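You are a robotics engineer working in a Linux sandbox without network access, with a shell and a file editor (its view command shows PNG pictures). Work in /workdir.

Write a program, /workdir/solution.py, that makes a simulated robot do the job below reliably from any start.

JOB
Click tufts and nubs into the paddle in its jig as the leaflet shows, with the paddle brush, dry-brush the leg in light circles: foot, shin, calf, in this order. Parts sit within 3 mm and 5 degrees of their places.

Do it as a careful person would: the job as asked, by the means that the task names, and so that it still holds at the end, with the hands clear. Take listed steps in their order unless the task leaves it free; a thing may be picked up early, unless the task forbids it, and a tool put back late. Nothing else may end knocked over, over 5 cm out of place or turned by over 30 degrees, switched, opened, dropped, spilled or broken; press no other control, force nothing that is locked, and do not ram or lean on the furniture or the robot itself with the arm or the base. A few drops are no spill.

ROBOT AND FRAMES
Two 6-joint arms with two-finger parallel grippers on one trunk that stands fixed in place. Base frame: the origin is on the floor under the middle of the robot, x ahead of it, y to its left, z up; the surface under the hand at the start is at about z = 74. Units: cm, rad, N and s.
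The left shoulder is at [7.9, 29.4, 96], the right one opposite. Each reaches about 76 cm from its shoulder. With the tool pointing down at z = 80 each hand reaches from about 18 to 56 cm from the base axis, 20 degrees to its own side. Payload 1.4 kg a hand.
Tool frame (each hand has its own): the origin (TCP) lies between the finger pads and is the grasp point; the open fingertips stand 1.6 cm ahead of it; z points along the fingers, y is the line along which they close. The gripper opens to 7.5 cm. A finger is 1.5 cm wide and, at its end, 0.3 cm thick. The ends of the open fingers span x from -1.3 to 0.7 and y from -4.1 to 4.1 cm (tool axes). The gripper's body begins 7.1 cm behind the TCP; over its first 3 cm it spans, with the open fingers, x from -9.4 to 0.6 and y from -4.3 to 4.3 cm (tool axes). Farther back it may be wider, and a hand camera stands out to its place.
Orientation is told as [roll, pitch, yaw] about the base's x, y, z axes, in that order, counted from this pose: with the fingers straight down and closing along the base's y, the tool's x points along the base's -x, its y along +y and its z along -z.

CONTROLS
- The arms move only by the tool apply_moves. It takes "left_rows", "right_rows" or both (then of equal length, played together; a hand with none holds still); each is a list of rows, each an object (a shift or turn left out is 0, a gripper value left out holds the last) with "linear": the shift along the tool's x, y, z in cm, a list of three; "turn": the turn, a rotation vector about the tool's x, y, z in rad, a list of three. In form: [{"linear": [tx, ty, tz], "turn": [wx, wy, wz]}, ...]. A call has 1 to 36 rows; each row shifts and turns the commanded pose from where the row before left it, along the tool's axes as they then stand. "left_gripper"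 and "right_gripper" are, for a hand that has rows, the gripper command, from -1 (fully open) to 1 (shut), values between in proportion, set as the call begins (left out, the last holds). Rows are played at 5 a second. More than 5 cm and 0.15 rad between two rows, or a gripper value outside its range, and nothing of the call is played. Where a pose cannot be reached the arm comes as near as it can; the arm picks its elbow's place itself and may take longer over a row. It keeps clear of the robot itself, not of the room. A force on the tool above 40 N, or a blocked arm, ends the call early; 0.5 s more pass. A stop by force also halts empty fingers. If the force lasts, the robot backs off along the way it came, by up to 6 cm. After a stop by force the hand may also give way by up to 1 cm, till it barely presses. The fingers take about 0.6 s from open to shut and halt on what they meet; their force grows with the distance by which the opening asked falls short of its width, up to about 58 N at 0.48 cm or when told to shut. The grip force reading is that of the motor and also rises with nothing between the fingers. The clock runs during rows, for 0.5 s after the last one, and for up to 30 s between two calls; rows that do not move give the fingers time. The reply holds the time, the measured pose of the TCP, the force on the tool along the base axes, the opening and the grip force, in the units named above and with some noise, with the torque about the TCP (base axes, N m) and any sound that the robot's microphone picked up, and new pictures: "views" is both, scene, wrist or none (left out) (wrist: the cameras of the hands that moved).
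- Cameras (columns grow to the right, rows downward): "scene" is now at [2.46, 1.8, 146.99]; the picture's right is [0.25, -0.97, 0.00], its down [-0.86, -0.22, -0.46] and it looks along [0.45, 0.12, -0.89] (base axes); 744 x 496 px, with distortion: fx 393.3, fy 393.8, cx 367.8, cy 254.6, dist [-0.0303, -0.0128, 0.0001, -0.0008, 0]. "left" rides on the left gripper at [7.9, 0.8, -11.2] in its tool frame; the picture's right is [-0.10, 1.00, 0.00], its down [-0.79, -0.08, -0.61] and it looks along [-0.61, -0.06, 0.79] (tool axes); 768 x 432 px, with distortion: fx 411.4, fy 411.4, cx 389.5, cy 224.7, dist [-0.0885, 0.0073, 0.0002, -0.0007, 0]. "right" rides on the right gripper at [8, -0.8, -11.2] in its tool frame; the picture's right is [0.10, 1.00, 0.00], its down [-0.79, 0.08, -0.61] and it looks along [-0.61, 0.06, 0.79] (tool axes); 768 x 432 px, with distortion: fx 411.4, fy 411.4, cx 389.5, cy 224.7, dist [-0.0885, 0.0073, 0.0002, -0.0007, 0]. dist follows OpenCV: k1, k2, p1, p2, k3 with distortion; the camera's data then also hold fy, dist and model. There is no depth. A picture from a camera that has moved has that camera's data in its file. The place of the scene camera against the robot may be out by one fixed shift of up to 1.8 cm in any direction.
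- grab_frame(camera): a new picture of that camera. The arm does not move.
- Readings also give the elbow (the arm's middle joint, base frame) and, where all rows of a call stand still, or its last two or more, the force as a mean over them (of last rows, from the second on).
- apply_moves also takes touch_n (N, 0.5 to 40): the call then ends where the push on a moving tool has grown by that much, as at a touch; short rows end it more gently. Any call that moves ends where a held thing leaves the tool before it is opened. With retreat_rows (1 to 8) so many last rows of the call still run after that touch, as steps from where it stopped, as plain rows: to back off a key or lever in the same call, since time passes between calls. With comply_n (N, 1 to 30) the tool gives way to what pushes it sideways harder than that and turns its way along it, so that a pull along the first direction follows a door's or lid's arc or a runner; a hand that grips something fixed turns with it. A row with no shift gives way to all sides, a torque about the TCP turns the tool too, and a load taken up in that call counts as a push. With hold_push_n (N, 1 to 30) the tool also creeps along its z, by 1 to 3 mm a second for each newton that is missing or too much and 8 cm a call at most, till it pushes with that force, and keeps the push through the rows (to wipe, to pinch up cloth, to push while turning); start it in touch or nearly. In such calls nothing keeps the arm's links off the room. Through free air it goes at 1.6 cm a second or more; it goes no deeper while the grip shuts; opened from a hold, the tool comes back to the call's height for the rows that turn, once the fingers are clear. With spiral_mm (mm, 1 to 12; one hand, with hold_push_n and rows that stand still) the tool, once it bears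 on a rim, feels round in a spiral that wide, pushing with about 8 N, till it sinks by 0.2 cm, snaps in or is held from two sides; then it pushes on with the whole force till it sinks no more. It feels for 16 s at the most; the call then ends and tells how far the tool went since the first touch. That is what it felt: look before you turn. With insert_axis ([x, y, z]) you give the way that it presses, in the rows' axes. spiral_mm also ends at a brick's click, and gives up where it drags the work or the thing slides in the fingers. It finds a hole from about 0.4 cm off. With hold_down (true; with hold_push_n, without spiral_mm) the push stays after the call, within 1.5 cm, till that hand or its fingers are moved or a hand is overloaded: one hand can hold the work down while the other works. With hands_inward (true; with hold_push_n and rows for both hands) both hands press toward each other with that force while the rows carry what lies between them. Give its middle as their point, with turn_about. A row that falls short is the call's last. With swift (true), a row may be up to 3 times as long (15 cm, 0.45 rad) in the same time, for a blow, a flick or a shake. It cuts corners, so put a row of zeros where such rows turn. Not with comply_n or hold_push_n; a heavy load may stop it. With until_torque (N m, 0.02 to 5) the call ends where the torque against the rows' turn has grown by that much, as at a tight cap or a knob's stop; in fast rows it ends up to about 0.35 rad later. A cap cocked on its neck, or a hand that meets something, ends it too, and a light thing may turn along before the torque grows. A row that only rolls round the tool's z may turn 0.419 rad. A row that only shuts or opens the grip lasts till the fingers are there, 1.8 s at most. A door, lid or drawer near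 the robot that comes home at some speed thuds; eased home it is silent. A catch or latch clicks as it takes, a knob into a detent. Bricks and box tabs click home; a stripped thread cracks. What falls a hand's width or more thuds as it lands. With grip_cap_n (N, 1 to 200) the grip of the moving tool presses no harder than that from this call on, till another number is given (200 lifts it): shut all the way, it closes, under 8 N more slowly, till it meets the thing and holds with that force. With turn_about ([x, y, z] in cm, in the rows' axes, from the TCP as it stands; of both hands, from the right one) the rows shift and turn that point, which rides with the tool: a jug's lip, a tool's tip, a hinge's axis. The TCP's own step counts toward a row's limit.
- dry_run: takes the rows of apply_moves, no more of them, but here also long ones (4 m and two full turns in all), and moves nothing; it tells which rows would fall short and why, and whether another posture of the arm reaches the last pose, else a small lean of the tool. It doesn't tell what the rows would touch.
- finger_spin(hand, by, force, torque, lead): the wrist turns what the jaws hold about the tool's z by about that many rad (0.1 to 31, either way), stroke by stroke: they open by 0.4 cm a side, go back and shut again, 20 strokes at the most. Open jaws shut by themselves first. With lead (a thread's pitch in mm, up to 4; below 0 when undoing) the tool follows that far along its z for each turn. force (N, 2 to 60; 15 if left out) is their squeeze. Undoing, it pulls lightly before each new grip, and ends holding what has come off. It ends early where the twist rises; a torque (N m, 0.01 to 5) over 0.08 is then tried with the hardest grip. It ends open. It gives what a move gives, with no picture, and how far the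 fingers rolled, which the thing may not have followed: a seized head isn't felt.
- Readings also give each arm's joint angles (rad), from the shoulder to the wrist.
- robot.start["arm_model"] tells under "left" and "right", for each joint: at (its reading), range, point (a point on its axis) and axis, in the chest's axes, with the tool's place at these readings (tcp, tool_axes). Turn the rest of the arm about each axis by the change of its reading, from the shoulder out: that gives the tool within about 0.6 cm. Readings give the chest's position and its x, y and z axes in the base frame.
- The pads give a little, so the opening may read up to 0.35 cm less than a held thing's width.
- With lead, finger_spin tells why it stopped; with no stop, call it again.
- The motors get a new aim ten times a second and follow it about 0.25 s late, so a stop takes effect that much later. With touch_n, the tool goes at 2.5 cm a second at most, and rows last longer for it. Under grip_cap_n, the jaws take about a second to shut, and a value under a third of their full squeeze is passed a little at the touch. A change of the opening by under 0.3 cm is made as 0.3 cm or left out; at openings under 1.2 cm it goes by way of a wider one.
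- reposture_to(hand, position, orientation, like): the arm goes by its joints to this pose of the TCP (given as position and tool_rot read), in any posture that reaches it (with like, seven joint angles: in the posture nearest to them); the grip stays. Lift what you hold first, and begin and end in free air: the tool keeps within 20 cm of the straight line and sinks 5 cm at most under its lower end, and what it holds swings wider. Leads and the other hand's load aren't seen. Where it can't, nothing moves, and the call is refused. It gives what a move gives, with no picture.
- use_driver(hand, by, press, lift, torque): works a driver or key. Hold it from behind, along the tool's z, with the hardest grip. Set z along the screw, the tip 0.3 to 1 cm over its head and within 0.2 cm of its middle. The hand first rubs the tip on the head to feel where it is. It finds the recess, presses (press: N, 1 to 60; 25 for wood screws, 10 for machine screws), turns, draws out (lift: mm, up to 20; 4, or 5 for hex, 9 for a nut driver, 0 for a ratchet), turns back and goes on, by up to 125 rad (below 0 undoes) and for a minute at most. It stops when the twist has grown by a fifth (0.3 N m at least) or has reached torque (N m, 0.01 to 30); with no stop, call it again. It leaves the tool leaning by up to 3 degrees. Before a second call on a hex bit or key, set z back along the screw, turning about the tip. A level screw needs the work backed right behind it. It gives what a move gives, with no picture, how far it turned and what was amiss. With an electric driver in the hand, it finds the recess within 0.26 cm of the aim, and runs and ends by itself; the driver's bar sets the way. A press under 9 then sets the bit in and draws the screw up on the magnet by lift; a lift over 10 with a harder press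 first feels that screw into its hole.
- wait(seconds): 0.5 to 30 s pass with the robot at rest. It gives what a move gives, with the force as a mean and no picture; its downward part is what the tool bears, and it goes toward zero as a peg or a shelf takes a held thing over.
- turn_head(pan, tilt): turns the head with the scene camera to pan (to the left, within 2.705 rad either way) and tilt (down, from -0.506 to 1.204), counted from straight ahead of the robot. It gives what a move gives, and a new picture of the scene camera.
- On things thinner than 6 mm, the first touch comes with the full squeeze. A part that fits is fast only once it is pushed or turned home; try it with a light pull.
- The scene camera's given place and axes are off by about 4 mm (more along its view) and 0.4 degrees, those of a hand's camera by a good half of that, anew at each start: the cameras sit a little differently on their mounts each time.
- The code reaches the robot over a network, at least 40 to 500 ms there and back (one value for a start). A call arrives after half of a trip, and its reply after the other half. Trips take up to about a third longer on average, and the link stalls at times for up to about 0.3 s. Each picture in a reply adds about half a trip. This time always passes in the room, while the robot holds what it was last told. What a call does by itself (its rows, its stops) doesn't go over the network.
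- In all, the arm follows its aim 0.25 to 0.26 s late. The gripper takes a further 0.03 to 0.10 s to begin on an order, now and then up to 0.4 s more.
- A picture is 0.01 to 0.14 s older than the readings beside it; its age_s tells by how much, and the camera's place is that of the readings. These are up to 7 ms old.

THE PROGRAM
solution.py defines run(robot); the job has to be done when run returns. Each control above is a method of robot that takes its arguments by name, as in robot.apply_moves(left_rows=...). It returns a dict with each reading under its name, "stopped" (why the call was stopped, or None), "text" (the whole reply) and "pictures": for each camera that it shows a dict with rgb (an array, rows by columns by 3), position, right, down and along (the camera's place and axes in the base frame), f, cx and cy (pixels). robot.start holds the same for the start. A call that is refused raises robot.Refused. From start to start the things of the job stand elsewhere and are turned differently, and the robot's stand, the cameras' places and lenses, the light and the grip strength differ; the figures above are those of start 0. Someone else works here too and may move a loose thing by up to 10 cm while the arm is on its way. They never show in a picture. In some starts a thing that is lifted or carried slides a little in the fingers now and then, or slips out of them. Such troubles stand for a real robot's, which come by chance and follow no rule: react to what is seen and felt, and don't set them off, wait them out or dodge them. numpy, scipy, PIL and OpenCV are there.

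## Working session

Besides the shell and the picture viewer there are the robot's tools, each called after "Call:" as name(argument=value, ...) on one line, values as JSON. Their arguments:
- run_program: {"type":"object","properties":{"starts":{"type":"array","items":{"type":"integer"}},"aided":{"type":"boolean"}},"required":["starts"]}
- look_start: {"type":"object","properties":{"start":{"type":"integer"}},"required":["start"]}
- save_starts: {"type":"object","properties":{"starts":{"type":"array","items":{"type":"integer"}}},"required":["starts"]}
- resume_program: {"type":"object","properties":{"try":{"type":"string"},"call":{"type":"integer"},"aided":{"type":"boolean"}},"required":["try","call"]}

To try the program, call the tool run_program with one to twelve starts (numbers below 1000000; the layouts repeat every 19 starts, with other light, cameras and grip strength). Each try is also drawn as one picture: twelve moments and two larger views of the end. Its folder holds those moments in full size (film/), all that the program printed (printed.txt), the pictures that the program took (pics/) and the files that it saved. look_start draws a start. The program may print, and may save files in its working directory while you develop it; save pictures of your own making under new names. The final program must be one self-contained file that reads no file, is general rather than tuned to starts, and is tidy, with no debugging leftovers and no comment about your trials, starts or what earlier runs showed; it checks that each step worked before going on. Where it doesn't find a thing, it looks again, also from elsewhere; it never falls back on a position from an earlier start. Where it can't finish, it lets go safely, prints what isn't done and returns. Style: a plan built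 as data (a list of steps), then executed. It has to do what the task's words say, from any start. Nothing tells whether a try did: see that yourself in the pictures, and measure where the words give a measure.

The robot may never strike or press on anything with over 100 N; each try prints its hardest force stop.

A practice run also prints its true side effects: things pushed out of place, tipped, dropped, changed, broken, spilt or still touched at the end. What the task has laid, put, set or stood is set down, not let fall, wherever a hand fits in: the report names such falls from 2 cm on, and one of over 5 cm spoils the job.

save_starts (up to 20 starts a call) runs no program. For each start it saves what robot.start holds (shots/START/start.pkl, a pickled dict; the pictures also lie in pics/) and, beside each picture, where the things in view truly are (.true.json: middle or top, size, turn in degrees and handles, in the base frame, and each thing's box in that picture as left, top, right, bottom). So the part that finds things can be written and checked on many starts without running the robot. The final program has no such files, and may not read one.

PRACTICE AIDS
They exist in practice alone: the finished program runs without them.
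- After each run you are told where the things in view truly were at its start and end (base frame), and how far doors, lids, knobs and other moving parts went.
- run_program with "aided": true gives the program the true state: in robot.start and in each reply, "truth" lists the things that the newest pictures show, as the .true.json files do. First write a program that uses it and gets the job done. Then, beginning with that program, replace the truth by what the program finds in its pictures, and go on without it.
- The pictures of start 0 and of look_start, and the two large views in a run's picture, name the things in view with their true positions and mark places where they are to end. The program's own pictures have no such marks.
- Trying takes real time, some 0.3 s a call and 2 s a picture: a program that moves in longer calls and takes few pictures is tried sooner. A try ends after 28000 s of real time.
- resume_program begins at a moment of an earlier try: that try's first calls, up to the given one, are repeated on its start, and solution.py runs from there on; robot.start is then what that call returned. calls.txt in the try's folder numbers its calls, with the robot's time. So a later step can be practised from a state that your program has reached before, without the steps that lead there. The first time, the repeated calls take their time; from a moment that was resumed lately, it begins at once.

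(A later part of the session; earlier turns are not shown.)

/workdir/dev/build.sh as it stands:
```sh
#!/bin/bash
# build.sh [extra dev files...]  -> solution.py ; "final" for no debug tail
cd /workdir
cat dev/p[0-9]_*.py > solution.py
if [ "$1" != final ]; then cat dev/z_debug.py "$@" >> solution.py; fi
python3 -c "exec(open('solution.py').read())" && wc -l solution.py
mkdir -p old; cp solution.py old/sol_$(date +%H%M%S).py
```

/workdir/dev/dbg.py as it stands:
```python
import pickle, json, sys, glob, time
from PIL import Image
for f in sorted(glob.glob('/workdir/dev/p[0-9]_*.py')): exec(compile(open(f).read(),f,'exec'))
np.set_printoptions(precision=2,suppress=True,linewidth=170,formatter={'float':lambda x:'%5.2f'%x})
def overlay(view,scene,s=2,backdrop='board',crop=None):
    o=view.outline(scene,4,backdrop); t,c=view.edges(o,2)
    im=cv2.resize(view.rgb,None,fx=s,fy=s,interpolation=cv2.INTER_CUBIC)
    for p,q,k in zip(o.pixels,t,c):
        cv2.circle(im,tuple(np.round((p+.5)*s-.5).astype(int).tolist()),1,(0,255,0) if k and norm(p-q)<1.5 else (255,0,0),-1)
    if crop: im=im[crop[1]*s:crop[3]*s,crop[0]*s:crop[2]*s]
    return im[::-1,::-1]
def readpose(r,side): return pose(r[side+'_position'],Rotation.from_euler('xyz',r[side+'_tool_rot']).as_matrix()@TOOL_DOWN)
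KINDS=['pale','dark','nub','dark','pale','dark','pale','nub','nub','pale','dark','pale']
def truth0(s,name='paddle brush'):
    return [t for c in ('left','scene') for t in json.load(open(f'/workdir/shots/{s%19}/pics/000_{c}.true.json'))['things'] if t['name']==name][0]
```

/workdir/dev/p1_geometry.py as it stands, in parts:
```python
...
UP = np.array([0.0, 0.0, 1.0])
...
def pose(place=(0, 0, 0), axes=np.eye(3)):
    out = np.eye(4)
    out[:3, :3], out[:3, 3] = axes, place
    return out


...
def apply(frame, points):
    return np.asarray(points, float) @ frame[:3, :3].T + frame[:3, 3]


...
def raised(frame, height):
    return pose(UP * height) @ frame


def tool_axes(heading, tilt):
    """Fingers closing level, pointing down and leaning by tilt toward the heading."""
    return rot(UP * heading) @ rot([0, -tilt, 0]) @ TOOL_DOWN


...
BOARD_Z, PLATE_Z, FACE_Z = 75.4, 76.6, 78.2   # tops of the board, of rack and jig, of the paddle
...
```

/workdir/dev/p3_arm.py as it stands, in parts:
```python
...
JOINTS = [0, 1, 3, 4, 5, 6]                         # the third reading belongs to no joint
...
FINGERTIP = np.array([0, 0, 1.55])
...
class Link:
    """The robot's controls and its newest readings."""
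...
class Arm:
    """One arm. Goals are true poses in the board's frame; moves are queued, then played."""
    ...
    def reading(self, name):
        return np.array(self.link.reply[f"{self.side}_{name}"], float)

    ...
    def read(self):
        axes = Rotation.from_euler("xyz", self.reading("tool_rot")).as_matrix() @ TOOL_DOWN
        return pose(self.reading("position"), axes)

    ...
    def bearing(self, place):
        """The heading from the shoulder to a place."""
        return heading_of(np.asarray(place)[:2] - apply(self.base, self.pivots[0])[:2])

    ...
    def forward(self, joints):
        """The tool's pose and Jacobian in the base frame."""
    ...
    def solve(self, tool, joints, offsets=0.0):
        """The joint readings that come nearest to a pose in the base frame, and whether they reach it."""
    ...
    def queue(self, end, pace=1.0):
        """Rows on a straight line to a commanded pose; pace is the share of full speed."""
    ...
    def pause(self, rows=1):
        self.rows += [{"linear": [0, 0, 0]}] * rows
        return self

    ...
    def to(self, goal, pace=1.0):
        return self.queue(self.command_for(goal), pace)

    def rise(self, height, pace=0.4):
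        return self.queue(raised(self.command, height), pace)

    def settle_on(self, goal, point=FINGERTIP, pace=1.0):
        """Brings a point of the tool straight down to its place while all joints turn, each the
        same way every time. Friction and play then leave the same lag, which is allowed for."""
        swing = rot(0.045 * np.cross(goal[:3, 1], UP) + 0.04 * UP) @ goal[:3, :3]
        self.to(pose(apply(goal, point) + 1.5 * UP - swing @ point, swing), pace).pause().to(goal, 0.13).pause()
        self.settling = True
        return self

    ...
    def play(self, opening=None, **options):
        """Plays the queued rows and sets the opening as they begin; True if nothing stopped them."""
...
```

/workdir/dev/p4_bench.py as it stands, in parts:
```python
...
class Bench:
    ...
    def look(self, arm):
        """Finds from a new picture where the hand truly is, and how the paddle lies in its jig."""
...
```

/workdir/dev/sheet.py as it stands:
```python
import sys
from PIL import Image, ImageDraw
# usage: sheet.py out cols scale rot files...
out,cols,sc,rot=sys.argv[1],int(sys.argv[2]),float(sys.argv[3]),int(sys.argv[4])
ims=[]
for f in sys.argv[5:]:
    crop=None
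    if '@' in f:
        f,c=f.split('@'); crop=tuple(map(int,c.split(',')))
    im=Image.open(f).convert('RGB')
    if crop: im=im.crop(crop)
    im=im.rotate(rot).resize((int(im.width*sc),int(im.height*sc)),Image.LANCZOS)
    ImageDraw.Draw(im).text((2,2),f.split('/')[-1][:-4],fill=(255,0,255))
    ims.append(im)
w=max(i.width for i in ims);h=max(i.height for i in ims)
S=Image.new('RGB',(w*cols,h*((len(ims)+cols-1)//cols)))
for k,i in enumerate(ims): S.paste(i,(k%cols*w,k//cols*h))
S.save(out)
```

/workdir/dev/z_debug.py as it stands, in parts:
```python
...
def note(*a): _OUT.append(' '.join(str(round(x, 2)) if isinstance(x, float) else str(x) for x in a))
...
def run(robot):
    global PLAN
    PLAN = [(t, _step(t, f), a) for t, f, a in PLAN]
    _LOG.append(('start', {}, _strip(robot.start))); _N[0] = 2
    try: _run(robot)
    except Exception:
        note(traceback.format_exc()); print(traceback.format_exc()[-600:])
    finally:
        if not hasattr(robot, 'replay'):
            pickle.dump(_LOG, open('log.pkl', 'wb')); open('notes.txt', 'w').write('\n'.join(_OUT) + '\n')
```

Call:
run_program(starts=[0,4,2,1], aided=true)

```text
start 0: the program ran to its end; ended at 406 s after 154 calls; force stops 10, the hardest at 53 N; side effects: bb pale1 is still touched; picture: runs/006_start0/film.png
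truly, at the start (base frame, cm): massage nub middle [32.0, -7.2, 77.2], turned -90.0 degrees; massage nub middle [39.5, -12.7, 77.2], turned -90.0 degrees; massage nub middle [47.0, 3.8, 77.2], turned -90.0 degrees; pale bristle tuft middle [32.0, 3.8, 77.5], turned -90.0 degrees; dark bristle tuft middle [39.5, -1.7, 77.5], turned -90.0 degrees; pale bristle tuft middle [47.0, -12.7, 77.5], turned -90.0 degrees; dark bristle tuft middle [32.0, -12.7, 77.5], turned -90.0 degrees; pale bristle tuft middle [39.5, -7.2, 77.5], turned -90.0 degrees; dark bristle tuft middle [47.0, -7.2, 77.5], turned -90.0 degrees; pale bristle tuft middle [47.0, -1.7, 77.5], turned -90.0 degrees; dark bristle tuft middle [32.0, -1.7, 77.5], turned -90.0 degrees; pale bristle tuft middle [39.5, 3.8, 77.5], turned -90.0 degrees; paddle brush middle [39.3, 15.3, 77.4], turned -90.0 degrees; practice leg middle [39.5, 44.3, 77.3], turned -90.0 degrees; brush work board middle [39.5, 23.8, 75.7], turned -90.0 degrees; purple face cloth middle [30.3, -36.5, 76.8], its own corners [[32.5, -25.3, 74.3], [36.1, -37.0, 74.5], [26.8, -48.0, 74.3], [36.6, -34.8, 78.6]], 21% lying open
truly, at the end (base frame, cm): massage nub middle [49.0, 15.3, 78.8], turned -63.0 degrees; massage nub middle [46.9, 15.7, 78.8], turned -60.0 degrees; massage nub middle [44.7, 16.0, 78.8], turned -72.0 degrees; pale bristle tuft middle [51.7, 14.9, 79.1], turned -72.0 degrees; dark bristle tuft middle [45.4, 13.4, 79.1], turned -78.0 degrees; pale bristle tuft middle [43.5, 14.8, 79.9], turned -49.0 degrees; dark bristle tuft middle [50.6, 16.9, 79.1], turned -85.0 degrees; pale bristle tuft middle [48.5, 18.0, 79.1], turned -67.0 degrees; dark bristle tuft middle [46.1, 18.3, 79.1], turned -74.0 degrees; pale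 bristle tuft middle [47.0, -1.7, 77.5], turned -90.0 degrees; dark bristle tuft middle [50.1, 13.3, 79.1], turned -27.0 degrees; pale bristle tuft middle [47.7, 13.0, 79.1], turned -54.0 degrees; paddle brush middle [39.9, 16.7, 77.4], turned -99.0 degrees; practice leg middle [39.5, 44.3, 77.3], turned -90.0 degrees; brush work board middle [39.5, 23.8, 75.7], turned -90.0 degrees; leaflet middle [72.0, 14.3, 87.3], turned -78.0 degrees
Could not click a pale part into the fourth right hole: the peg doesn't find its hole.
Not done: click a pale part into the fourth right hole; click a pale part into the fourth left hole.

start 4: the program ran to its end; ended at 138 s after 62 calls; force stops 4, the hardest at 50 N; side effects: bb dark3 is still touched; picture: runs/006_start4/film.png
truly, at the start (base frame, cm): massage nub middle [32.0, -7.2, 77.2], turned -90.0 degrees; massage nub middle [39.5, -12.7, 77.2], turned -90.0 degrees; massage nub middle [47.0, 3.8, 77.2], turned -90.0 degrees; pale bristle tuft middle [32.0, 3.8, 77.5], turned -90.0 degrees; dark bristle tuft middle [39.5, -1.7, 77.5], turned -90.0 degrees; pale bristle tuft middle [47.0, -12.7, 77.5], turned -90.0 degrees; dark bristle tuft middle [32.0, -12.7, 77.5], turned -90.0 degrees; pale bristle tuft middle [39.5, -7.2, 77.5], turned -90.0 degrees; dark bristle tuft middle [47.0, -7.2, 77.5], turned -90.0 degrees; pale bristle tuft middle [47.0, -1.7, 77.5], turned -90.0 degrees; dark bristle tuft middle [32.0, -1.7, 77.5], turned -90.0 degrees; pale bristle tuft middle [39.5, 3.8, 77.5], turned -90.0 degrees; paddle brush middle [39.3, 15.3, 77.4], turned -90.0 degrees; practice leg middle [39.5, 44.3, 77.3], turned -90.0 degrees; brush work board middle [39.5, 23.8, 75.7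], turned -90.0 degrees; purple face cloth middle [30.2, -36.6, 76.8], its own corners [[32.5, -25.3, 74.3], [36.1, -37.0, 74.5], [26.8, -48.0, 74.3], [36.6, -34.8, 78.6]], 21% lying open
truly, at the end (base frame, cm): massage nub middle [48.8, 15.2, 78.8], turned -54.0 degrees; massage nub middle [46.6, 15.2, 78.8], turned -43.0 degrees; massage nub middle [44.4, 15.2, 78.8], turned -64.0 degrees; pale bristle tuft middle [51.5, 15.2, 79.1], turned -62.0 degrees; dark bristle tuft middle [39.5, -1.7, 77.5], turned -90.0 degrees; pale bristle tuft middle [47.0, -12.7, 77.5], turned -90.0 degrees; dark bristle tuft middle [32.0, -12.7, 77.5], turned -90.0 degrees; pale bristle tuft middle [39.5, -7.2, 77.5], turned -90.0 degrees; dark bristle tuft middle [47.0, -7.2, 77.5], turned -90.0 degrees; pale bristle tuft middle [47.0, -1.7, 77.5], turned -90.0 degrees; dark bristle tuft middle [50.3, 13.3, 79.9], turned -16.0 degrees; pale bristle tuft middle [39.5, 3.8, 77.5], turned -90.0 degrees; paddle brush middle [39.6, 15.2, 77.4], turned -90.0 degrees; practice leg middle [39.5, 44.3, 77.3], turned -90.0 degrees; brush work board middle [39.5, 23.8, 75.7], turned -90.0 degrees; leaflet middle [70.9, 11.7, 87.3], turned -100.0 degrees
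Could not click a dark part into the first right hole: the peg doesn't find its hole.
Not done: click a dark part into the first right hole; click a dark part into the first left hole; click a dark part into the third right hole; click a dark part into the third left hole; click a pale part into the second right hole; click a pale part into the second left hole; click a pale part into the fourth right hole; click a pale part into the fourth left hole.

start 2: the program ran to its end; ended at 134 s after 66 calls; force stops 3, the hardest at 48 N; side effects: none; picture: runs/006_start2/film.png
truly, at the start (base frame, cm): massage nub middle [42.0, -17.2, 77.2], turned -90.0 degrees; massage nub middle [49.5, -22.7, 77.2], turned -90.0 degrees; massage nub middle [57.0, -6.2, 77.2], turned -90.0 degrees; pale bristle tuft middle [42.0, -6.2, 77.5], turned -90.0 degrees; dark bristle tuft middle [49.5, -11.7, 77.5], turned -90.0 degrees; pale bristle tuft middle [57.0, -22.7, 77.5], turned -90.0 degrees; dark bristle tuft middle [42.0, -22.7, 77.5], turned -90.0 degrees; pale bristle tuft middle [49.5, -17.2, 77.5], turned -90.0 degrees; dark bristle tuft middle [57.0, -17.2, 77.5], turned -90.0 degrees; pale bristle tuft middle [57.0, -11.7, 77.5], turned -90.0 degrees; dark bristle tuft middle [42.0, -11.7, 77.5], turned -90.0 degrees; pale bristle tuft middle [49.5, -6.2, 77.5], turned -90.0 degrees; paddle brush middle [49.3, 5.3, 77.4], turned -90.0 degrees; practice leg middle [49.5, 34.3, 77.3], turned -90.0 degrees; purple face cloth middle [40.3, -46.5, 76.8], its own corners [[42.5, -35.3, 74.3], [46.1, -47.0, 74.5], [36.8, -57.9, 74.3], [46.6, -44.8, 78.6]], 21% lying open; brush work board middle [49.5, 13.8, 75.7], turned -90.0 degrees
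truly, at the end (base frame, cm): massage nub middle [56.8, 5.3, 78.8], turned -66.0 degrees; massage nub middle [54.6, 5.4, 78.8], turned -65.0 degrees; massage nub middle [59.0, 5.3, 78.8], turned -81.0 degrees; pale bristle tuft middle [42.0, -6.2, 77.5], turned -90.0 degrees; dark bristle tuft middle [49.5, -11.7, 77.5], turned -90.0 degrees; pale bristle tuft middle [57.0, -22.7, 77.5], turned -90.0 degrees; dark bristle tuft middle [42.0, -22.7, 77.5], turned -90.0 degrees; pale bristle tuft middle [49.5, -17.2, 77.5], turned -90.0 degrees; dark bristle tuft middle [57.0, -17.2, 77.5], turned -90.0 degrees; pale bristle tuft middle [57.0, -11.7, 77.5], turned -90.0 degrees; dark bristle tuft middle [42.0, -11.7, 77.5], turned -90.0 degrees; pale bristle tuft middle [49.5, -6.2, 77.5], turned -90.0 degrees; paddle brush middle [49.8, 5.4, 77.4], turned -91.0 degrees; practice leg middle [49.5, 34.3, 77.3], turned -90.0 degrees; brush work board middle [49.5, 13.8, 75.7], turned -90.0 degrees; leaflet middle [79.0, 11.6, 87.3], turned -95.0 degrees
Could not click a pale part into the tip hole: the fingers missed the part.
Not done: click a pale part into the tip hole; click a dark part into the first right hole; click a dark part into the first left hole; click a dark part into the third right hole; click a dark part into the third left hole; click a pale part into the second right hole; click a pale part into the second left hole; click a pale part into the fourth right hole; click a pale part into the fourth left hole.

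start 1: the program ran to its end; ended at 243 s after 93 calls; force stops 6, the hardest at 47 N; side effects: bb dark1 is still touched; picture: runs/006_start1/film.png
truly, at the start (base frame, cm): massage nub middle [42.0, -2.2, 77.2], turned -90.0 degrees; massage nub middle [49.5, -7.7, 77.2], turned -90.0 degrees; massage nub middle [57.0, 8.8, 77.2], turned -90.0 degrees; pale bristle tuft middle [42.0, 8.8, 77.5], turned -90.0 degrees; dark bristle tuft middle [49.5, 3.3, 77.5], turned -90.0 degrees; pale bristle tuft middle [57.0, -7.7, 77.5], turned -90.0 degrees; dark bristle tuft middle [42.0, -7.7, 77.5], turned -90.0 degrees; pale bristle tuft middle [49.5, -2.2, 77.5], turned -90.0 degrees; dark bristle tuft middle [57.0, -2.2, 77.5], turned -90.0 degrees; pale bristle tuft middle [57.0, 3.3, 77.5], turned -90.0 degrees; dark bristle tuft middle [42.0, 3.3, 77.5], turned -90.0 degrees; pale bristle tuft middle [49.5, 8.8, 77.5], turned -90.0 degrees; paddle brush middle [49.3, 20.3, 77.4], turned -90.0 degrees; practice leg middle [49.5, 49.3, 77.3], turned -90.0 degrees; brush work board middle [49.5, 28.8, 75.7], turned -90.0 degrees; purple face cloth middle [40.2, -31.6, 76.8], its own corners [[42.5, -20.3, 74.3], [46.1, -32.0, 74.5], [36.8, -43.0, 74.3], [46.6, -29.8, 78.6]], 21% lying open
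truly, at the end (base frame, cm): massage nub middle [54.8, 20.4, 79.2], turned -59.0 degrees; massage nub middle [57.0, 20.4, 79.2], turned -59.0 degrees; massage nub middle [59.2, 20.4, 79.3], turned -78.0 degrees; pale bristle tuft middle [42.0, 8.8, 77.5], turned -90.0 degrees; dark bristle tuft middle [49.5, 3.3, 77.5], turned -90.0 degrees; pale bristle tuft middle [57.0, -7.7, 77.5], turned -90.0 degrees; dark bristle tuft middle [55.7, 18.2, 83.3], turned -58.0 degrees; pale bristle tuft middle [49.5, -2.2, 77.5], turned -90.0 degrees; dark bristle tuft middle [60.6, 18.6, 79.8], turned -26.0 degrees; pale bristle tuft middle [61.9, 20.5, 79.6], turned -71.0 degrees; dark bristle tuft middle [60.6, 22.3, 79.4], turned -90.0 degrees; pale bristle tuft middle [49.5, 8.8, 77.5], turned -90.0 degrees; paddle brush middle [50.0, 20.3, 77.7], turned -90.0 degrees; practice leg middle [49.5, 49.3, 77.3], turned -90.0 degrees; brush work board middle [49.5, 28.8, 75.7], turned -90.0 degrees; rose soap pack middle [37.5, -54.5, 75.4], turned -87.0 degrees
Could not click a dark part into the third right hole: the hand camera doesn't find the board.
Not done: click a dark part into the third right hole; click a dark part into the third left hole; click a pale part into the second right hole; click a pale part into the second left hole; click a pale part into the fourth right hole; click a pale part into the fourth left hole.
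```

```bash
cd /workdir; head -75 runs/006_start0/notes.txt | cut -c1-330; ls runs/006_start0/pics | grep -c png; tail -3 runs/006_start0/notes.txt; grep -c '#' runs/006_start0/notes.txt; head -12 runs/006_start0/calls.txt | cut -c1-150;  ls runs/006_start0/pics | grep png | head -12 | tr '\n' ' '
```

```text
144
1 2.2 s apply_moves
2 4.8 s apply_moves
3 6.2 s turn_head
4 10.3 s apply_moves
5 13.0 s apply_moves
6 15.5 s apply_moves
7 17.2 s apply_moves
8 22.1 s apply_moves
9 24.7 s apply_moves
10 27.2 s apply_moves
11 29.8 s apply_moves
12 32.4 s apply_moves
000_left.png 000_right.png 000_scene.png 003_scene.png 004_left.png 005_left.png 007_left.png 008_left.png 009_left.png 011_left.png 012_left.png 014_left.png head: cannot open 'runs/006_start0/notes.txt' for reading: No such file or directory
tail: cannot open 'runs/006_start0/notes.txt' for reading: No such file or directory
grep: runs/006_start0/notes.txt: No such file or directory
```

```bash
cd /workdir && ls -la runs/006_start0 runs/006_start4; cat runs/006_start0/printed.txt | head
```

```text
runs/006_start0:
total 1552
drwxr-xr-x  4 agent agent    4096 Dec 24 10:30 .
drwxr-xr-x 13 agent agent    4096 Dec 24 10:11 ..
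-rw-r--r--  1 agent agent    3546 Jan  1  1970 calls.txt
drwxr-xr-x  2 agent agent    4096 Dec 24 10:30 film
-rw-r--r--  1 agent agent 1507453 Jan  1  1970 film.png
drwxr-xr-x  2 agent agent   12288 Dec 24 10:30 pics
-rw-r--r--  1 agent agent     188 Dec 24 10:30 printed.txt
-rw-r--r--  1 agent agent   44572 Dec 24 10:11 solution.py

runs/006_start4:
total 1540
drwxr-xr-x  4 agent agent    4096 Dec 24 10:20 .
drwxr-xr-x 13 agent agent    4096 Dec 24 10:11 ..
-rw-r--r--  1 agent agent    1367 Jan  1  1970 calls.txt
drwxr-xr-x  2 agent agent    4096 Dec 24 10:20 film
-rw-r--r--  1 agent agent 1503722 Jan  1  1970 film.png
drwxr-xr-x  2 agent agent    4096 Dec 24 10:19 pics
-rw-r--r--  1 agent agent     456 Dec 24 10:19 printed.txt
-rw-r--r--  1 agent agent   44572 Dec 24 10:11 solution.py
Could not click a pale part into the fourth right hole: the peg doesn't find its hole.
Not done: click a pale part into the fourth right hole; click a pale part into the fourth left hole.
```

```bash
cd /workdir && sed -i "s/if not hasattr(robot, 'replay'):/if type(robot).__name__ != 'Replay':/" dev/z_debug.py; grep -E '^(down|settle|push|still|open)' runs/004_start0/printed.txt | cut -c1-230 | sed -n 4,20p; cat dev/an3.py dev/an4.py
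```

```text
settle left t 24.2 p [51.47 15.04 82.07] e [-0.04   0.116  0.227] [0.2 0.1 0.7] F [-0.6  0.1  1.7] [0.04, 0.08, 0.06] open 1.65 26.6 None []
settle left t 25.8 p [51.39 15.03 81.9 ] e [-0.081  0.091  0.113] [ 0.3 -0.   0.5] F [-4.   1.9  0.4] [0.03, 0.02, 0.0] open 1.65 27.0 None []
settle left t 27.4 p [51.41 15.05 81.93] e [-0.056  0.088  0.036] [ 0.3 -0.1  0.3] F [-1.3 -0.4  0.1] [0.02, -0.01, 0.04] open 1.65 26.8 None []
down left t 28.8 p [51.34 15.04 81.67] e [-0.126  0.078  0.176] [0.4 0.1 0.3] F [0.6 0.  1.6] [0.04, 0.02, 0.04] open 1.65 26.7 None []
down left t 30.1 p [51.46 15.05 81.37] e [-0.006  0.088  0.276] [0.3 0.  0.4] F [ 0.3 -0.7  1.6] [0.04, 0.03, 0.05] open 1.65 26.3 None []
down left t 31.6 p [51.4  15.02 80.89] e [-0.066  0.058  0.196] [0.2 0.1 0.3] F [ 0.2 -0.5  1.7] [0.04, 0.02, 0.02] open 1.65 26.5 None []
down left t 32.9 p [51.43 15.02 80.76] e [-0.036  0.058  0.466] [0.2 0.  0.3] F [-2.   0.1  9.4] [0.09, 0.13, 0.04] open 1.65 26.4 None []
down left t 34.4 p [51.47 15.06 80.68] e [0.004 0.098 0.786] [ 0.1 -0.2  0.4] F [-2.8  1.4 12.9] [0.08, 0.09, 0.05] open 1.65 26.5 None []
down left t 35.6 p [51.57 15.02 80.54] e [0.104 0.058 1.046] [-0.  -0.4  0.4] F [-3.3  1.  16.6] [0.07, 0.04, 0.01] open 1.65 26.5 None ['heard: snap']
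down left t 37.6 p [51.57 15.06 80.3 ] e [0.104 0.098 1.206] [ 0.  -0.2  0.3] F [-5.3  2.5 20.7] [0.05, 0.03, 0.06] open 1.61 28.5 None []
down left t 38.9 p [51.71 14.94 79.84] e [ 0.244 -0.022  1.146] [-0.2 -0.3  0.3] F [-3.8  2.1 17.6] [0.08, 0.06, 0.05] open 1.54 25.8 None []
down left t 40.6 p [51.74 14.88 79.7 ] e [ 0.274 -0.082  1.406] [-0.2 -0.5  0.2] F [-9.4  3.4 24.5] [0.12, 0.04, 0.05] open 1.54 28.0 None []
open left t 41.8 p [51.99 14.48 79.94] e [ 0.25 -0.4   0.24] [-1.2 -0.5  0.2] F [-5.1  0.9  0.9] [-0.05, -0.04, -0.04] open 4.13 0.5 None []
settle left t 46.9 p [46.85  3.6  81.49] e [-0.14   0.091  0.028] [-0.1  0.6 -0.8] F [-4.4  3.1  0.1] [-0.02, 0.07, -0.01] open 4.13 0.1 None []
settle left t 49.6 p [46.86  3.55 78.52] e [0.054 0.057 0.146] [ 0.   0.2 -0.4] F [ 2.  -2.3  7.3] [0.23, 0.03, 0.0] open 4.13 0.0 None []
settle left t 50.8 p [46.84  3.51 78.52] e [0.051 0.01  0.175] [-0.   0.1 -0.5] F [-0.5  1.2  4.5] [0.09, 0.03, -0.03] open 4.13 0.1 None []
settle left t 62.0 p [46.33 15.07 81.34] e [0.    0.125 0.028] [0.4 0.3 0.7] F [0.  0.5 1.7] [0.03, 0.06, 0.03] open 1.23 28.6 None []
import sys; sys.path.insert(0,'dev')
from lib0 import *
for f,sl in (('002',slice(8,12)),('003',slice(1,None))):
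  L=pickle.load(open(f'runs/{f}_start0/log.pkl','rb'))
  for r in L[sl]:
    if 'left' in r['pictures']:
        d,w,n=pnp(r,'left',np.array([46.5,15.3])); p=r['pictures']['left']; R=rpy(*r['left_tool_rot'])
        print(r['left_position'],r['left_tool_rot'],d,np.degrees(w),n, R.T@(p['position']-r['left_position']),R.T@p['along'])
import sys; sys.path.insert(0,'dev')
from lib0 import *
import json
for s in range(19):
    r=pickle.load(open(f'shots/{s}/start.pkl','rb'))
    T=[t for c in ('left','scene') for t in json.load(open(f'shots/{s}/pics/000_{c}.true.json'))['things'] if t['name']=='paddle brush'][0]
    try:
        d,w,n=pnp(r,'left',np.array(T['centre'][:2])+[7.2,0]); print(s,d,np.degrees(w),n)
    except Exception as e: print(s,'x')
```

View /workdir/runs/006_start0/film.png

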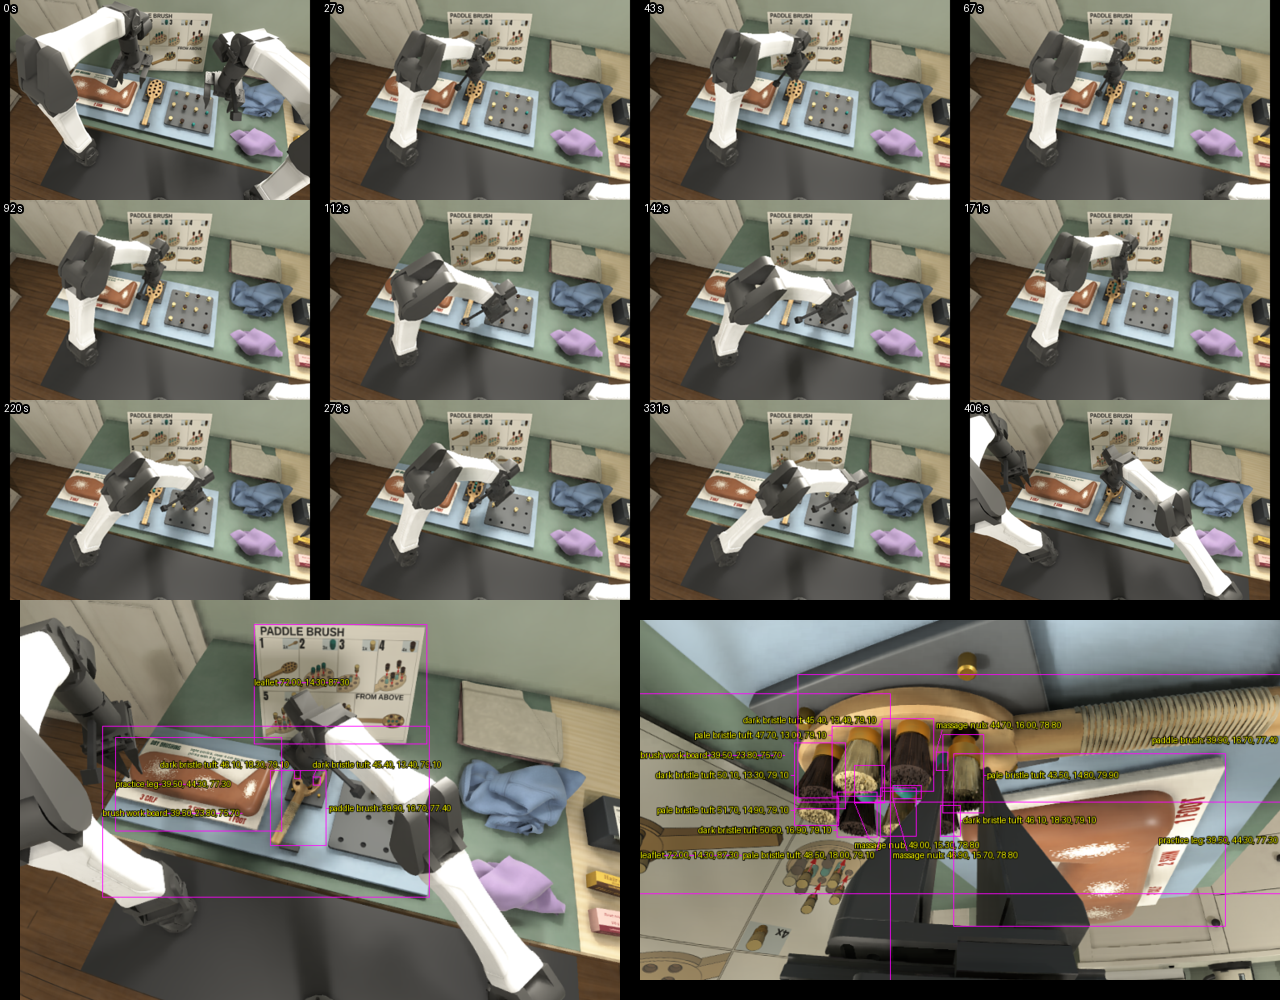

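```bash
cd /workdir && cat > dev/t6.py <<'E'
exec(open('dev/dbg.py').read())
import re
L=pickle.load(open('runs/004_start0/log.pkl','rb'))
class R: start=L[0]
A=Arm(Link(R),'left')
by={r['clock']:r for r in L if 'clock' in r}
for l in open('runs/004_start0/printed.txt'):
    m=re.match(r'(\w+) left t ([\d.]+) p \[(.*?)\] e \[(.*?)\] \[(.*?)\]',l)
    if not m: continue
    r=by[float(m[2])]; e=np.r_[np.array(m[4].split(),float),np.radians(np.array(m[5].split(),float))]
    q=np.array(r['left_joint angles'])[JOINTS]; J=A.forward(q)[1]
    dq=np.linalg.solve(J,e); tau=J.T@np.r_[r['left_ft_force'],np.array(r['left_torque'])*100]/100
    print('%6s'%m[1],m[2],np.round(dq*1000).astype(int),tau,r['left_ft_force'])
E
python3 dev/t6.py; P=runs/006_start0/pics; python3 dev/sheet.py v/a.png 4 1 180 $(ls $P/*left.png | sed -n 4,19p | sed 's/$/@200,10,580,270/')
```

```text
    go 5.5 [-2 -6  1 20  8 15] [ 0.00 -0.63 -0.42 -0.06 -0.00  0.05] [-0.1, -0.1, 1.6]
    go 7.7 [ 3  2 -1  9 -8 -9] [ 0.34  0.62  1.75  1.17 -0.19 -0.06] [-4.2, 2.5, 0.2]
settle 8.9 [  1   2  -3   7 -11 -12] [ 0.35 -0.10 -0.21 -0.09 -0.17 -0.06] [0.1, -0.8, 0.2]
    go 10.3 [ 1  1  1  7 -4 -1] [ 0.22  0.26  1.14  0.81 -0.08 -0.01] [-3.0, 1.7, 0.9]
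settle 11.6 [ 0  1 -2 12 -6 -2] [ 0.10  0.54  1.09  0.69 -0.04 -0.06] [-2.1, 1.5, -0.1]
settle 12.9 [ 0  3 -7 16 -8 -3] [ 0.27 -0.15  1.00  0.83 -0.10 -0.06] [-3.4, 2.0, 2.0]
  shut 15.8 [ 3  3 -6  9 -5 -3] [ 0.13  0.81  1.61  0.98 -0.08 -0.04] [-3.2, 2.2, -0.3]
  lift 18.8 [ 1  6  0 -5 -6 -5] [ 0.11  0.28 -0.64 -0.66 -0.06 -0.00] [2.3, -2.0, -1.7]
    go 21.6 [-1 -3 -4 -6  7 11] [ 0.14  0.76  1.70  1.14 -0.01  0.09] [-4.8, 1.1, -0.4]
    go 22.9 [  0  -1 -13  20   8  10] [ 0.03 -0.57 -0.60 -0.27  0.01  0.01] [0.9, -0.4, 1.0]
settle 24.2 [ 0 -5 -3  9  7 10] [-0.02 -0.61 -0.20  0.13  0.01  0.06] [-0.6, 0.1, 1.7]
settle 25.8 [ 1 -5  3  3  8  7] [-0.26  0.46  1.41  1.05  0.11 -0.01] [-4.0, 1.9, 0.4]
settle 27.4 [ 1 -4  5 -1  8  3] [ 0.34  0.11  0.35  0.26 -0.10  0.07] [-1.3, -0.4, 0.1]
  down 28.8 [ 2 -5  1  8  8  4] [-0.13 -0.78 -0.62 -0.19  0.07  0.02] [0.6, 0.0, 1.6]
  down 30.1 [ 0 -5 -4 10  8  5] [ 0.22 -0.77 -0.59 -0.17 -0.06  0.06] [0.3, -0.7, 1.6]
  down 31.6 [ 1 -4 -2  8  5  4] [ 0.18 -0.80 -0.57 -0.14 -0.04  0.02] [0.2, -0.5, 1.7]
  down 32.9 [ 1 -9 -4 14  5  4] [ 0.21 -3.86 -1.83  0.09 -0.08  0.07] [-2.0, 0.1, 9.4]
  down 34.4 [ -1 -17  -4  18   5   5] [-0.27 -5.33 -2.45  0.12  0.07  0.04] [-2.8, 1.4, 12.9]
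  down 35.6 [ -1 -21  -8  22   4   5] [ 0.03 -7.04 -3.43 -0.09 -0.05  0.02] [-3.3, 1.0, 16.6]
  down 37.6 [ -2 -22 -14  32   2   2] [-0.41 -8.56 -3.74  0.24  0.06  0.05] [-5.3, 2.5, 20.7]
  down 38.9 [ -1 -17 -19  30   0   4] [-0.44 -7.36 -3.36  0.07  0.10  0.03] [-3.8, 2.1, 17.6]
  down 40.6 [  0 -23 -19  33   1   3] [-0.19 -9.61 -3.26  1.02  0.01  0.06] [-9.4, 3.4, 24.5]
  open 41.8 [  0  -2  -2 -11 -14  11] [ 0.42  0.35  1.50  1.11 -0.19  0.03] [-5.1, 0.9, 0.9]
    up 43.5 [  3   8  -2 -10  -5   9] [ 0.26  0.80  0.14 -0.25 -0.09 -0.01] [1.2, -0.9, -2.2]
    go 45.6 [ -3  -2   1   8 -14 -10] [-0.23  0.08  1.26  1.10  0.06 -0.09] [-3.7, 3.1, 1.4]
settle 46.9 [ -3  -1  -2  10 -14 -13] [-0.09  0.78  1.84  1.32 -0.02 -0.03] [-4.4, 3.1, 0.1]
    go 48.3 [ -2   3 -13  18  -2  -3] [-0.03 -1.07 -0.63 -0.08  0.01 -0.00] [0.1, 0.0, 2.4]
settle 49.6 [-3  0 -7 10 -6 -8] [ 0.41 -3.77 -2.93 -0.96  0.03 -0.02] [2.0, -2.3, 7.3]
settle 50.8 [-2 -1 -6  8 -5 -9] [-0.33 -1.84 -0.79  0.08  0.17 -0.09] [-0.5, 1.2, 4.5]
  shut 54.2 [-2 -3 -2 -3 -6 -9] [ 0.22 -3.37 -2.55 -0.85 -0.03  0.03] [1.6, -1.6, 6.5]
  lift 57.0 [-2 12 -3 -8 -5 -8] [ 0.16  1.25  0.79  0.12 -0.10  0.03] [-0.3, -0.2, -2.8]
    go 59.5 [-1 11 -7 13  9 14] [ 0.01 -0.17 -1.55 -1.16  0.01  0.06] [4.9, -2.0, -1.3]
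    go 60.8 [-1  2 -7 11  7  9] [-0.55 -0.66 -0.51 -0.13  0.25 -0.03] [0.7, 1.0, 1.6]
settle 62.0 [ 0  3 -8 12  9  9] [-0.23 -0.61 -0.33  0.01  0.09  0.01] [0.0, 0.5, 1.7]
settle 63.6 [ 1  1 -4  4 11 12] [ 0.15 -0.52 -0.15  0.08 -0.05  0.07] [-0.8, -0.2, 1.5]
settle 65.1 [ 1 -1  6 -4  8  9] [-0.19 -0.19 -0.14 -0.02  0.13 -0.00] [0.2, 0.3, 0.5]
  push 78.9 [ -17    6   67 -115  -33    1] [-0.07 -1.87 -0.76  0.05  0.20 -0.04] [-1.6, 0.6, 5.2]
 still 80.3 [ 0 -1  1 -2  1  0] [ 0.48 -1.33 -0.37  0.16 -0.11 -0.00] [-2.1, -0.4, 3.9]
  open 81.8 [  2  -2   0  -1 -11   4] [ 0.44 -0.86 -0.63 -0.19 -0.19  0.03] [-0.1, -1.0, 2.0]
    up 83.4 [ 0  5  2 -9 -1  5] [ 0.25  0.73  0.13 -0.22 -0.11  0.03] [1.1, -1.0, -2.3]
```

View /workdir/v/a.png

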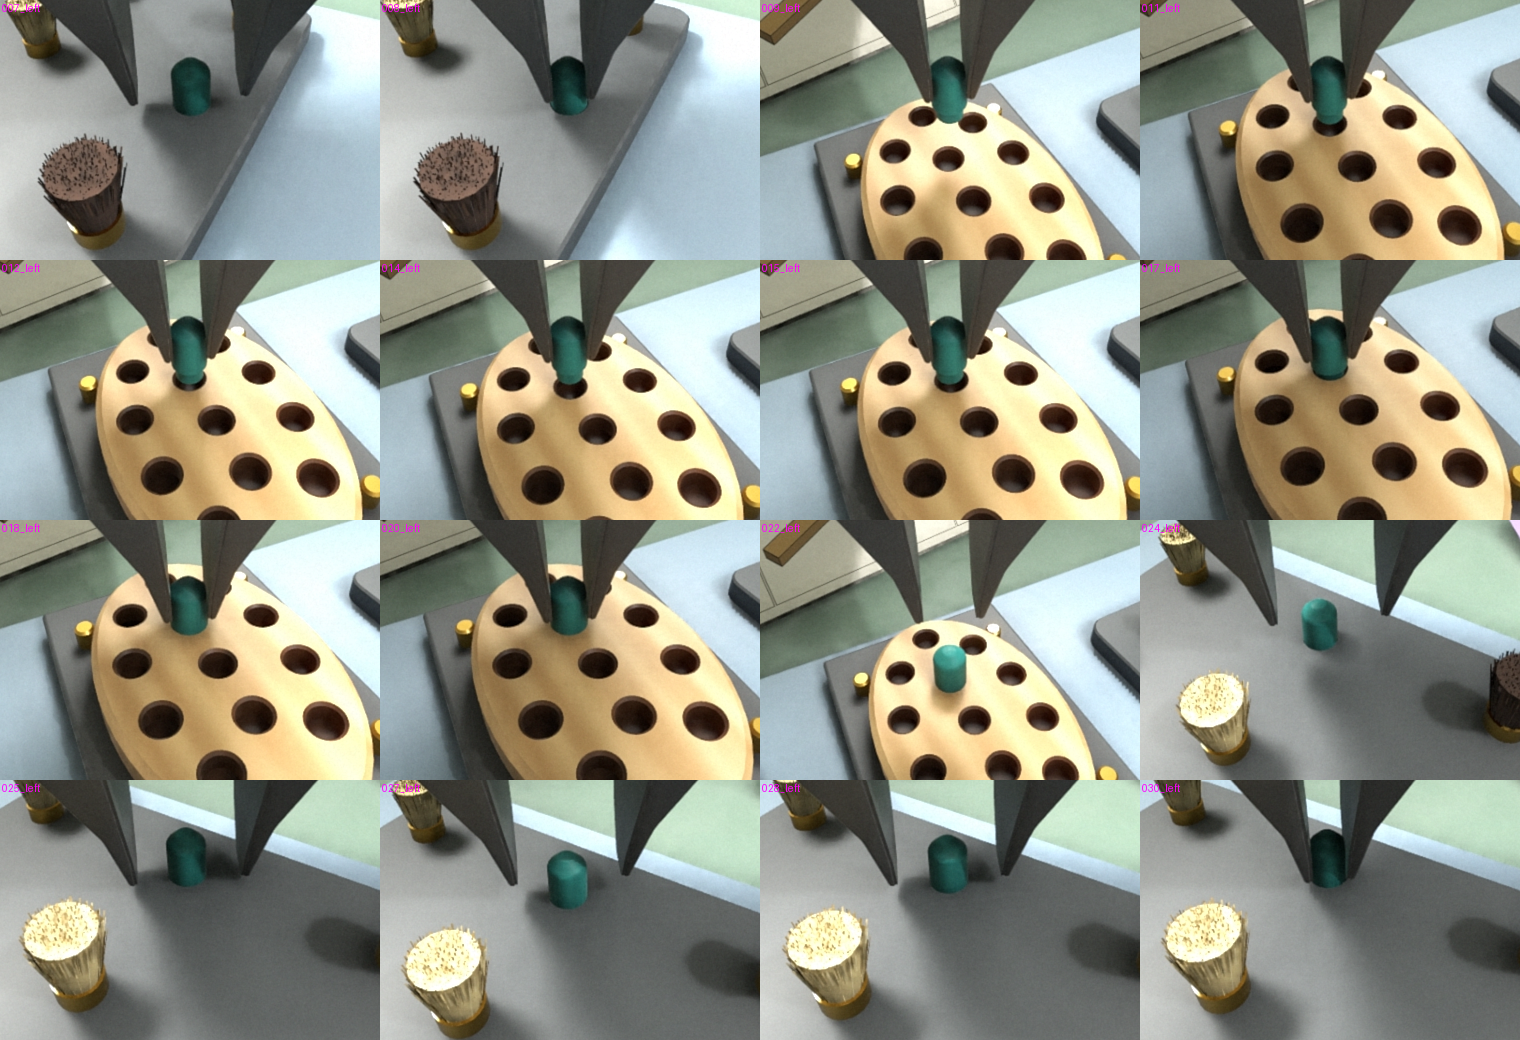

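```bash
cd /workdir && cat > dev/e5.py <<'E'

def ident(b):
    a=b.left
    def tag(t):
        r=b.link.reply; dq=a.joints-a.solve(a.command,a.joints)[0]
        note('ID %-8s t%.1f'%(t,r['clock']),'read',a.read[:3,3],'e',a.read[:3,3]-a.command[:3,3],'dq',np.round(dq*1000).astype(int),'F',a.reading('ft_force'),a.reading('torque'),'tip',apply(a.frame,FINGERTIP))
    P=np.array([-3.0,-14.2,PLATE_Z]); ax=tool_axes(a.bearing(P),.3)
    G=pose(P-ax@FINGERTIP,ax)
    a.to(raised(G,10)).pause().play(0,views='wrist'); b.look(a); tag('far')
    for i in range(3): a.pause().play(); tag('still')
    for i in range(4):
        a.lag[:]=0; a.settle_on(raised(G,1.5)).play(); tag('settle')
        if i%2:
            for k in (1,1,5): a.pause(k).play(); tag('still')
    a.lag[:]=0
    fw=np.cross(ax[:,1],UP)
    for name,d in (('fwd',fw),('side',ax[:,1]),('up',UP)):
        for sg in (1,1,1,-1,-1,-1,-1,1):
            a.queue(pose(sg*.15*d)@a.command).pause().play(); tag(name+str(sg))
    a.play(views='wrist'); b.look(a)
    a.settle_on(raised(G,.5)).play(views='wrist'); b.look(a); tag('low')
    for i in range(7):
        a.rise(-.25).pause().play(views='wrist' if i%2==0 else 'none')
        if i%2==0: b.look(a)
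        tag('down')
        if i in (2,5):
            for k in (2,8): a.pause(k).play(); tag('still')
    for i in range(5):
        a.rise(.4).pause().play(views='wrist' if i%2==0 else 'none')
        if i%2==0: b.look(a)
        tag('up')
PLAN=PLAN[:1]+[('ident',ident,())]
E
dev/build.sh dev/e5.py
```

```text
973 solution.py
```

Call:
run_program(starts=[0,4], aided=true)

```text
start 0: the program ran to its end; ended at 90 s after 59 calls; force stops 0; side effects: none; picture: runs/007_start0/film.png
truly, at the start (base frame, cm): massage nub middle [32.0, -7.2, 77.2], turned -90.0 degrees; massage nub middle [39.5, -12.7, 77.2], turned -90.0 degrees; massage nub middle [47.0, 3.8, 77.2], turned -90.0 degrees; pale bristle tuft middle [32.0, 3.8, 77.5], turned -90.0 degrees; dark bristle tuft middle [39.5, -1.7, 77.5], turned -90.0 degrees; pale bristle tuft middle [47.0, -12.7, 77.5], turned -90.0 degrees; dark bristle tuft middle [32.0, -12.7, 77.5], turned -90.0 degrees; pale bristle tuft middle [39.5, -7.2, 77.5], turned -90.0 degrees; dark bristle tuft middle [47.0, -7.2, 77.5], turned -90.0 degrees; pale bristle tuft middle [47.0, -1.7, 77.5], turned -90.0 degrees; dark bristle tuft middle [32.0, -1.7, 77.5], turned -90.0 degrees; pale bristle tuft middle [39.5, 3.8, 77.5], turned -90.0 degrees; paddle brush middle [39.3, 15.3, 77.4], turned -90.0 degrees; practice leg middle [39.5, 44.3, 77.3], turned -90.0 degrees; brush work board middle [39.5, 23.8, 75.7], turned -90.0 degrees; purple face cloth middle [30.3, -36.5, 76.8], its own corners [[32.5, -25.3, 74.3], [36.1, -37.0, 74.5], [26.8, -48.0, 74.3], [36.6, -34.8, 78.6]], 21% lying open
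truly, at the end (base frame, cm): massage nub middle [32.0, -7.2, 77.2], turned -90.0 degrees; massage nub middle [39.5, -12.7, 77.2], turned -90.0 degrees; massage nub middle [47.0, 3.8, 77.2], turned -90.0 degrees; pale bristle tuft middle [32.0, 3.8, 77.5], turned -90.0 degrees; dark bristle tuft middle [39.5, -1.7, 77.5], turned -90.0 degrees; pale bristle tuft middle [47.0, -12.7, 77.5], turned -90.0 degrees; dark bristle tuft middle [32.0, -12.7, 77.5], turned -90.0 degrees; pale bristle tuft middle [39.5, -7.2, 77.5], turned -90.0 degrees; dark bristle tuft middle [47.0, -7.2, 77.5], turned -90.0 degrees; dark bristle tuft middle [32.0, -1.7, 77.5], turned -90.0 degrees; pale bristle tuft middle [39.5, 3.8, 77.5], turned -90.0 degrees; paddle brush middle [39.3, 15.3, 77.4], turned -90.0 degrees; practice leg middle [39.5, 44.3, 77.3], turned -90.0 degrees; brush work board middle [39.5, 23.8, 75.7], turned -90.0 degrees; purple face cloth middle [30.3, -36.5, 76.8], its own corners [[32.5, -25.3, 74.3], [36.1, -37.0, 74.5], [26.8, -48.0, 74.3], [36.6, -34.8, 78.6]], 21% lying open; rose soap pack middle [27.5, -59.5, 75.4], turned -87.0 degrees
Done.

start 4: the program ran to its end; ended at 71 s after 59 calls; force stops 0; side effects: none; picture: runs/007_start4/film.png
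truly, at the start (base frame, cm): massage nub middle [32.0, -7.2, 77.2], turned -90.0 degrees; massage nub middle [39.5, -12.7, 77.2], turned -90.0 degrees; massage nub middle [47.0, 3.8, 77.2], turned -90.0 degrees; pale bristle tuft middle [32.0, 3.8, 77.5], turned -90.0 degrees; dark bristle tuft middle [39.5, -1.7, 77.5], turned -90.0 degrees; pale bristle tuft middle [47.0, -12.7, 77.5], turned -90.0 degrees; dark bristle tuft middle [32.0, -12.7, 77.5], turned -90.0 degrees; pale bristle tuft middle [39.5, -7.2, 77.5], turned -90.0 degrees; dark bristle tuft middle [47.0, -7.2, 77.5], turned -90.0 degrees; pale bristle tuft middle [47.0, -1.7, 77.5], turned -90.0 degrees; dark bristle tuft middle [32.0, -1.7, 77.5], turned -90.0 degrees; pale bristle tuft middle [39.5, 3.8, 77.5], turned -90.0 degrees; paddle brush middle [39.3, 15.3, 77.4], turned -90.0 degrees; practice leg middle [39.5, 44.3, 77.3], turned -90.0 degrees; brush work board middle [39.5, 23.8, 75.7], turned -90.0 degrees; purple face cloth middle [30.2, -36.6, 76.8], its own corners [[32.5, -25.3, 74.3], [36.1, -37.0, 74.5], [26.8, -48.0, 74.3], [36.6, -34.8, 78.6]], 21% lying open
truly, at the end (base frame, cm): massage nub middle [32.0, -7.2, 77.2], turned -90.0 degrees; massage nub middle [39.5, -12.7, 77.2], turned -90.0 degrees; massage nub middle [47.0, 3.8, 77.2], turned -90.0 degrees; pale bristle tuft middle [32.0, 3.8, 77.5], turned -90.0 degrees; dark bristle tuft middle [39.5, -1.7, 77.5], turned -90.0 degrees; pale bristle tuft middle [47.0, -12.7, 77.5], turned -90.0 degrees; dark bristle tuft middle [32.0, -12.7, 77.5], turned -90.0 degrees; pale bristle tuft middle [39.5, -7.2, 77.5], turned -90.0 degrees; dark bristle tuft middle [47.0, -7.2, 77.5], turned -90.0 degrees; dark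 bristle tuft middle [32.0, -1.7, 77.5], turned -90.0 degrees; pale bristle tuft middle [39.5, 3.8, 77.5], turned -90.0 degrees; paddle brush middle [39.3, 15.3, 77.4], turned -90.0 degrees; practice leg middle [39.5, 44.3, 77.3], turned -90.0 degrees; brush work board middle [39.5, 23.8, 75.7], turned -90.0 degrees; purple face cloth middle [30.2, -36.6, 76.8], its own corners [[32.5, -25.3, 74.3], [36.1, -37.0, 74.5], [26.8, -48.0, 74.3], [36.6, -34.8, 78.6]], 21% lying open; rose soap pack middle [27.5, -59.5, 75.4], turned -87.0 degrees
Done.
```

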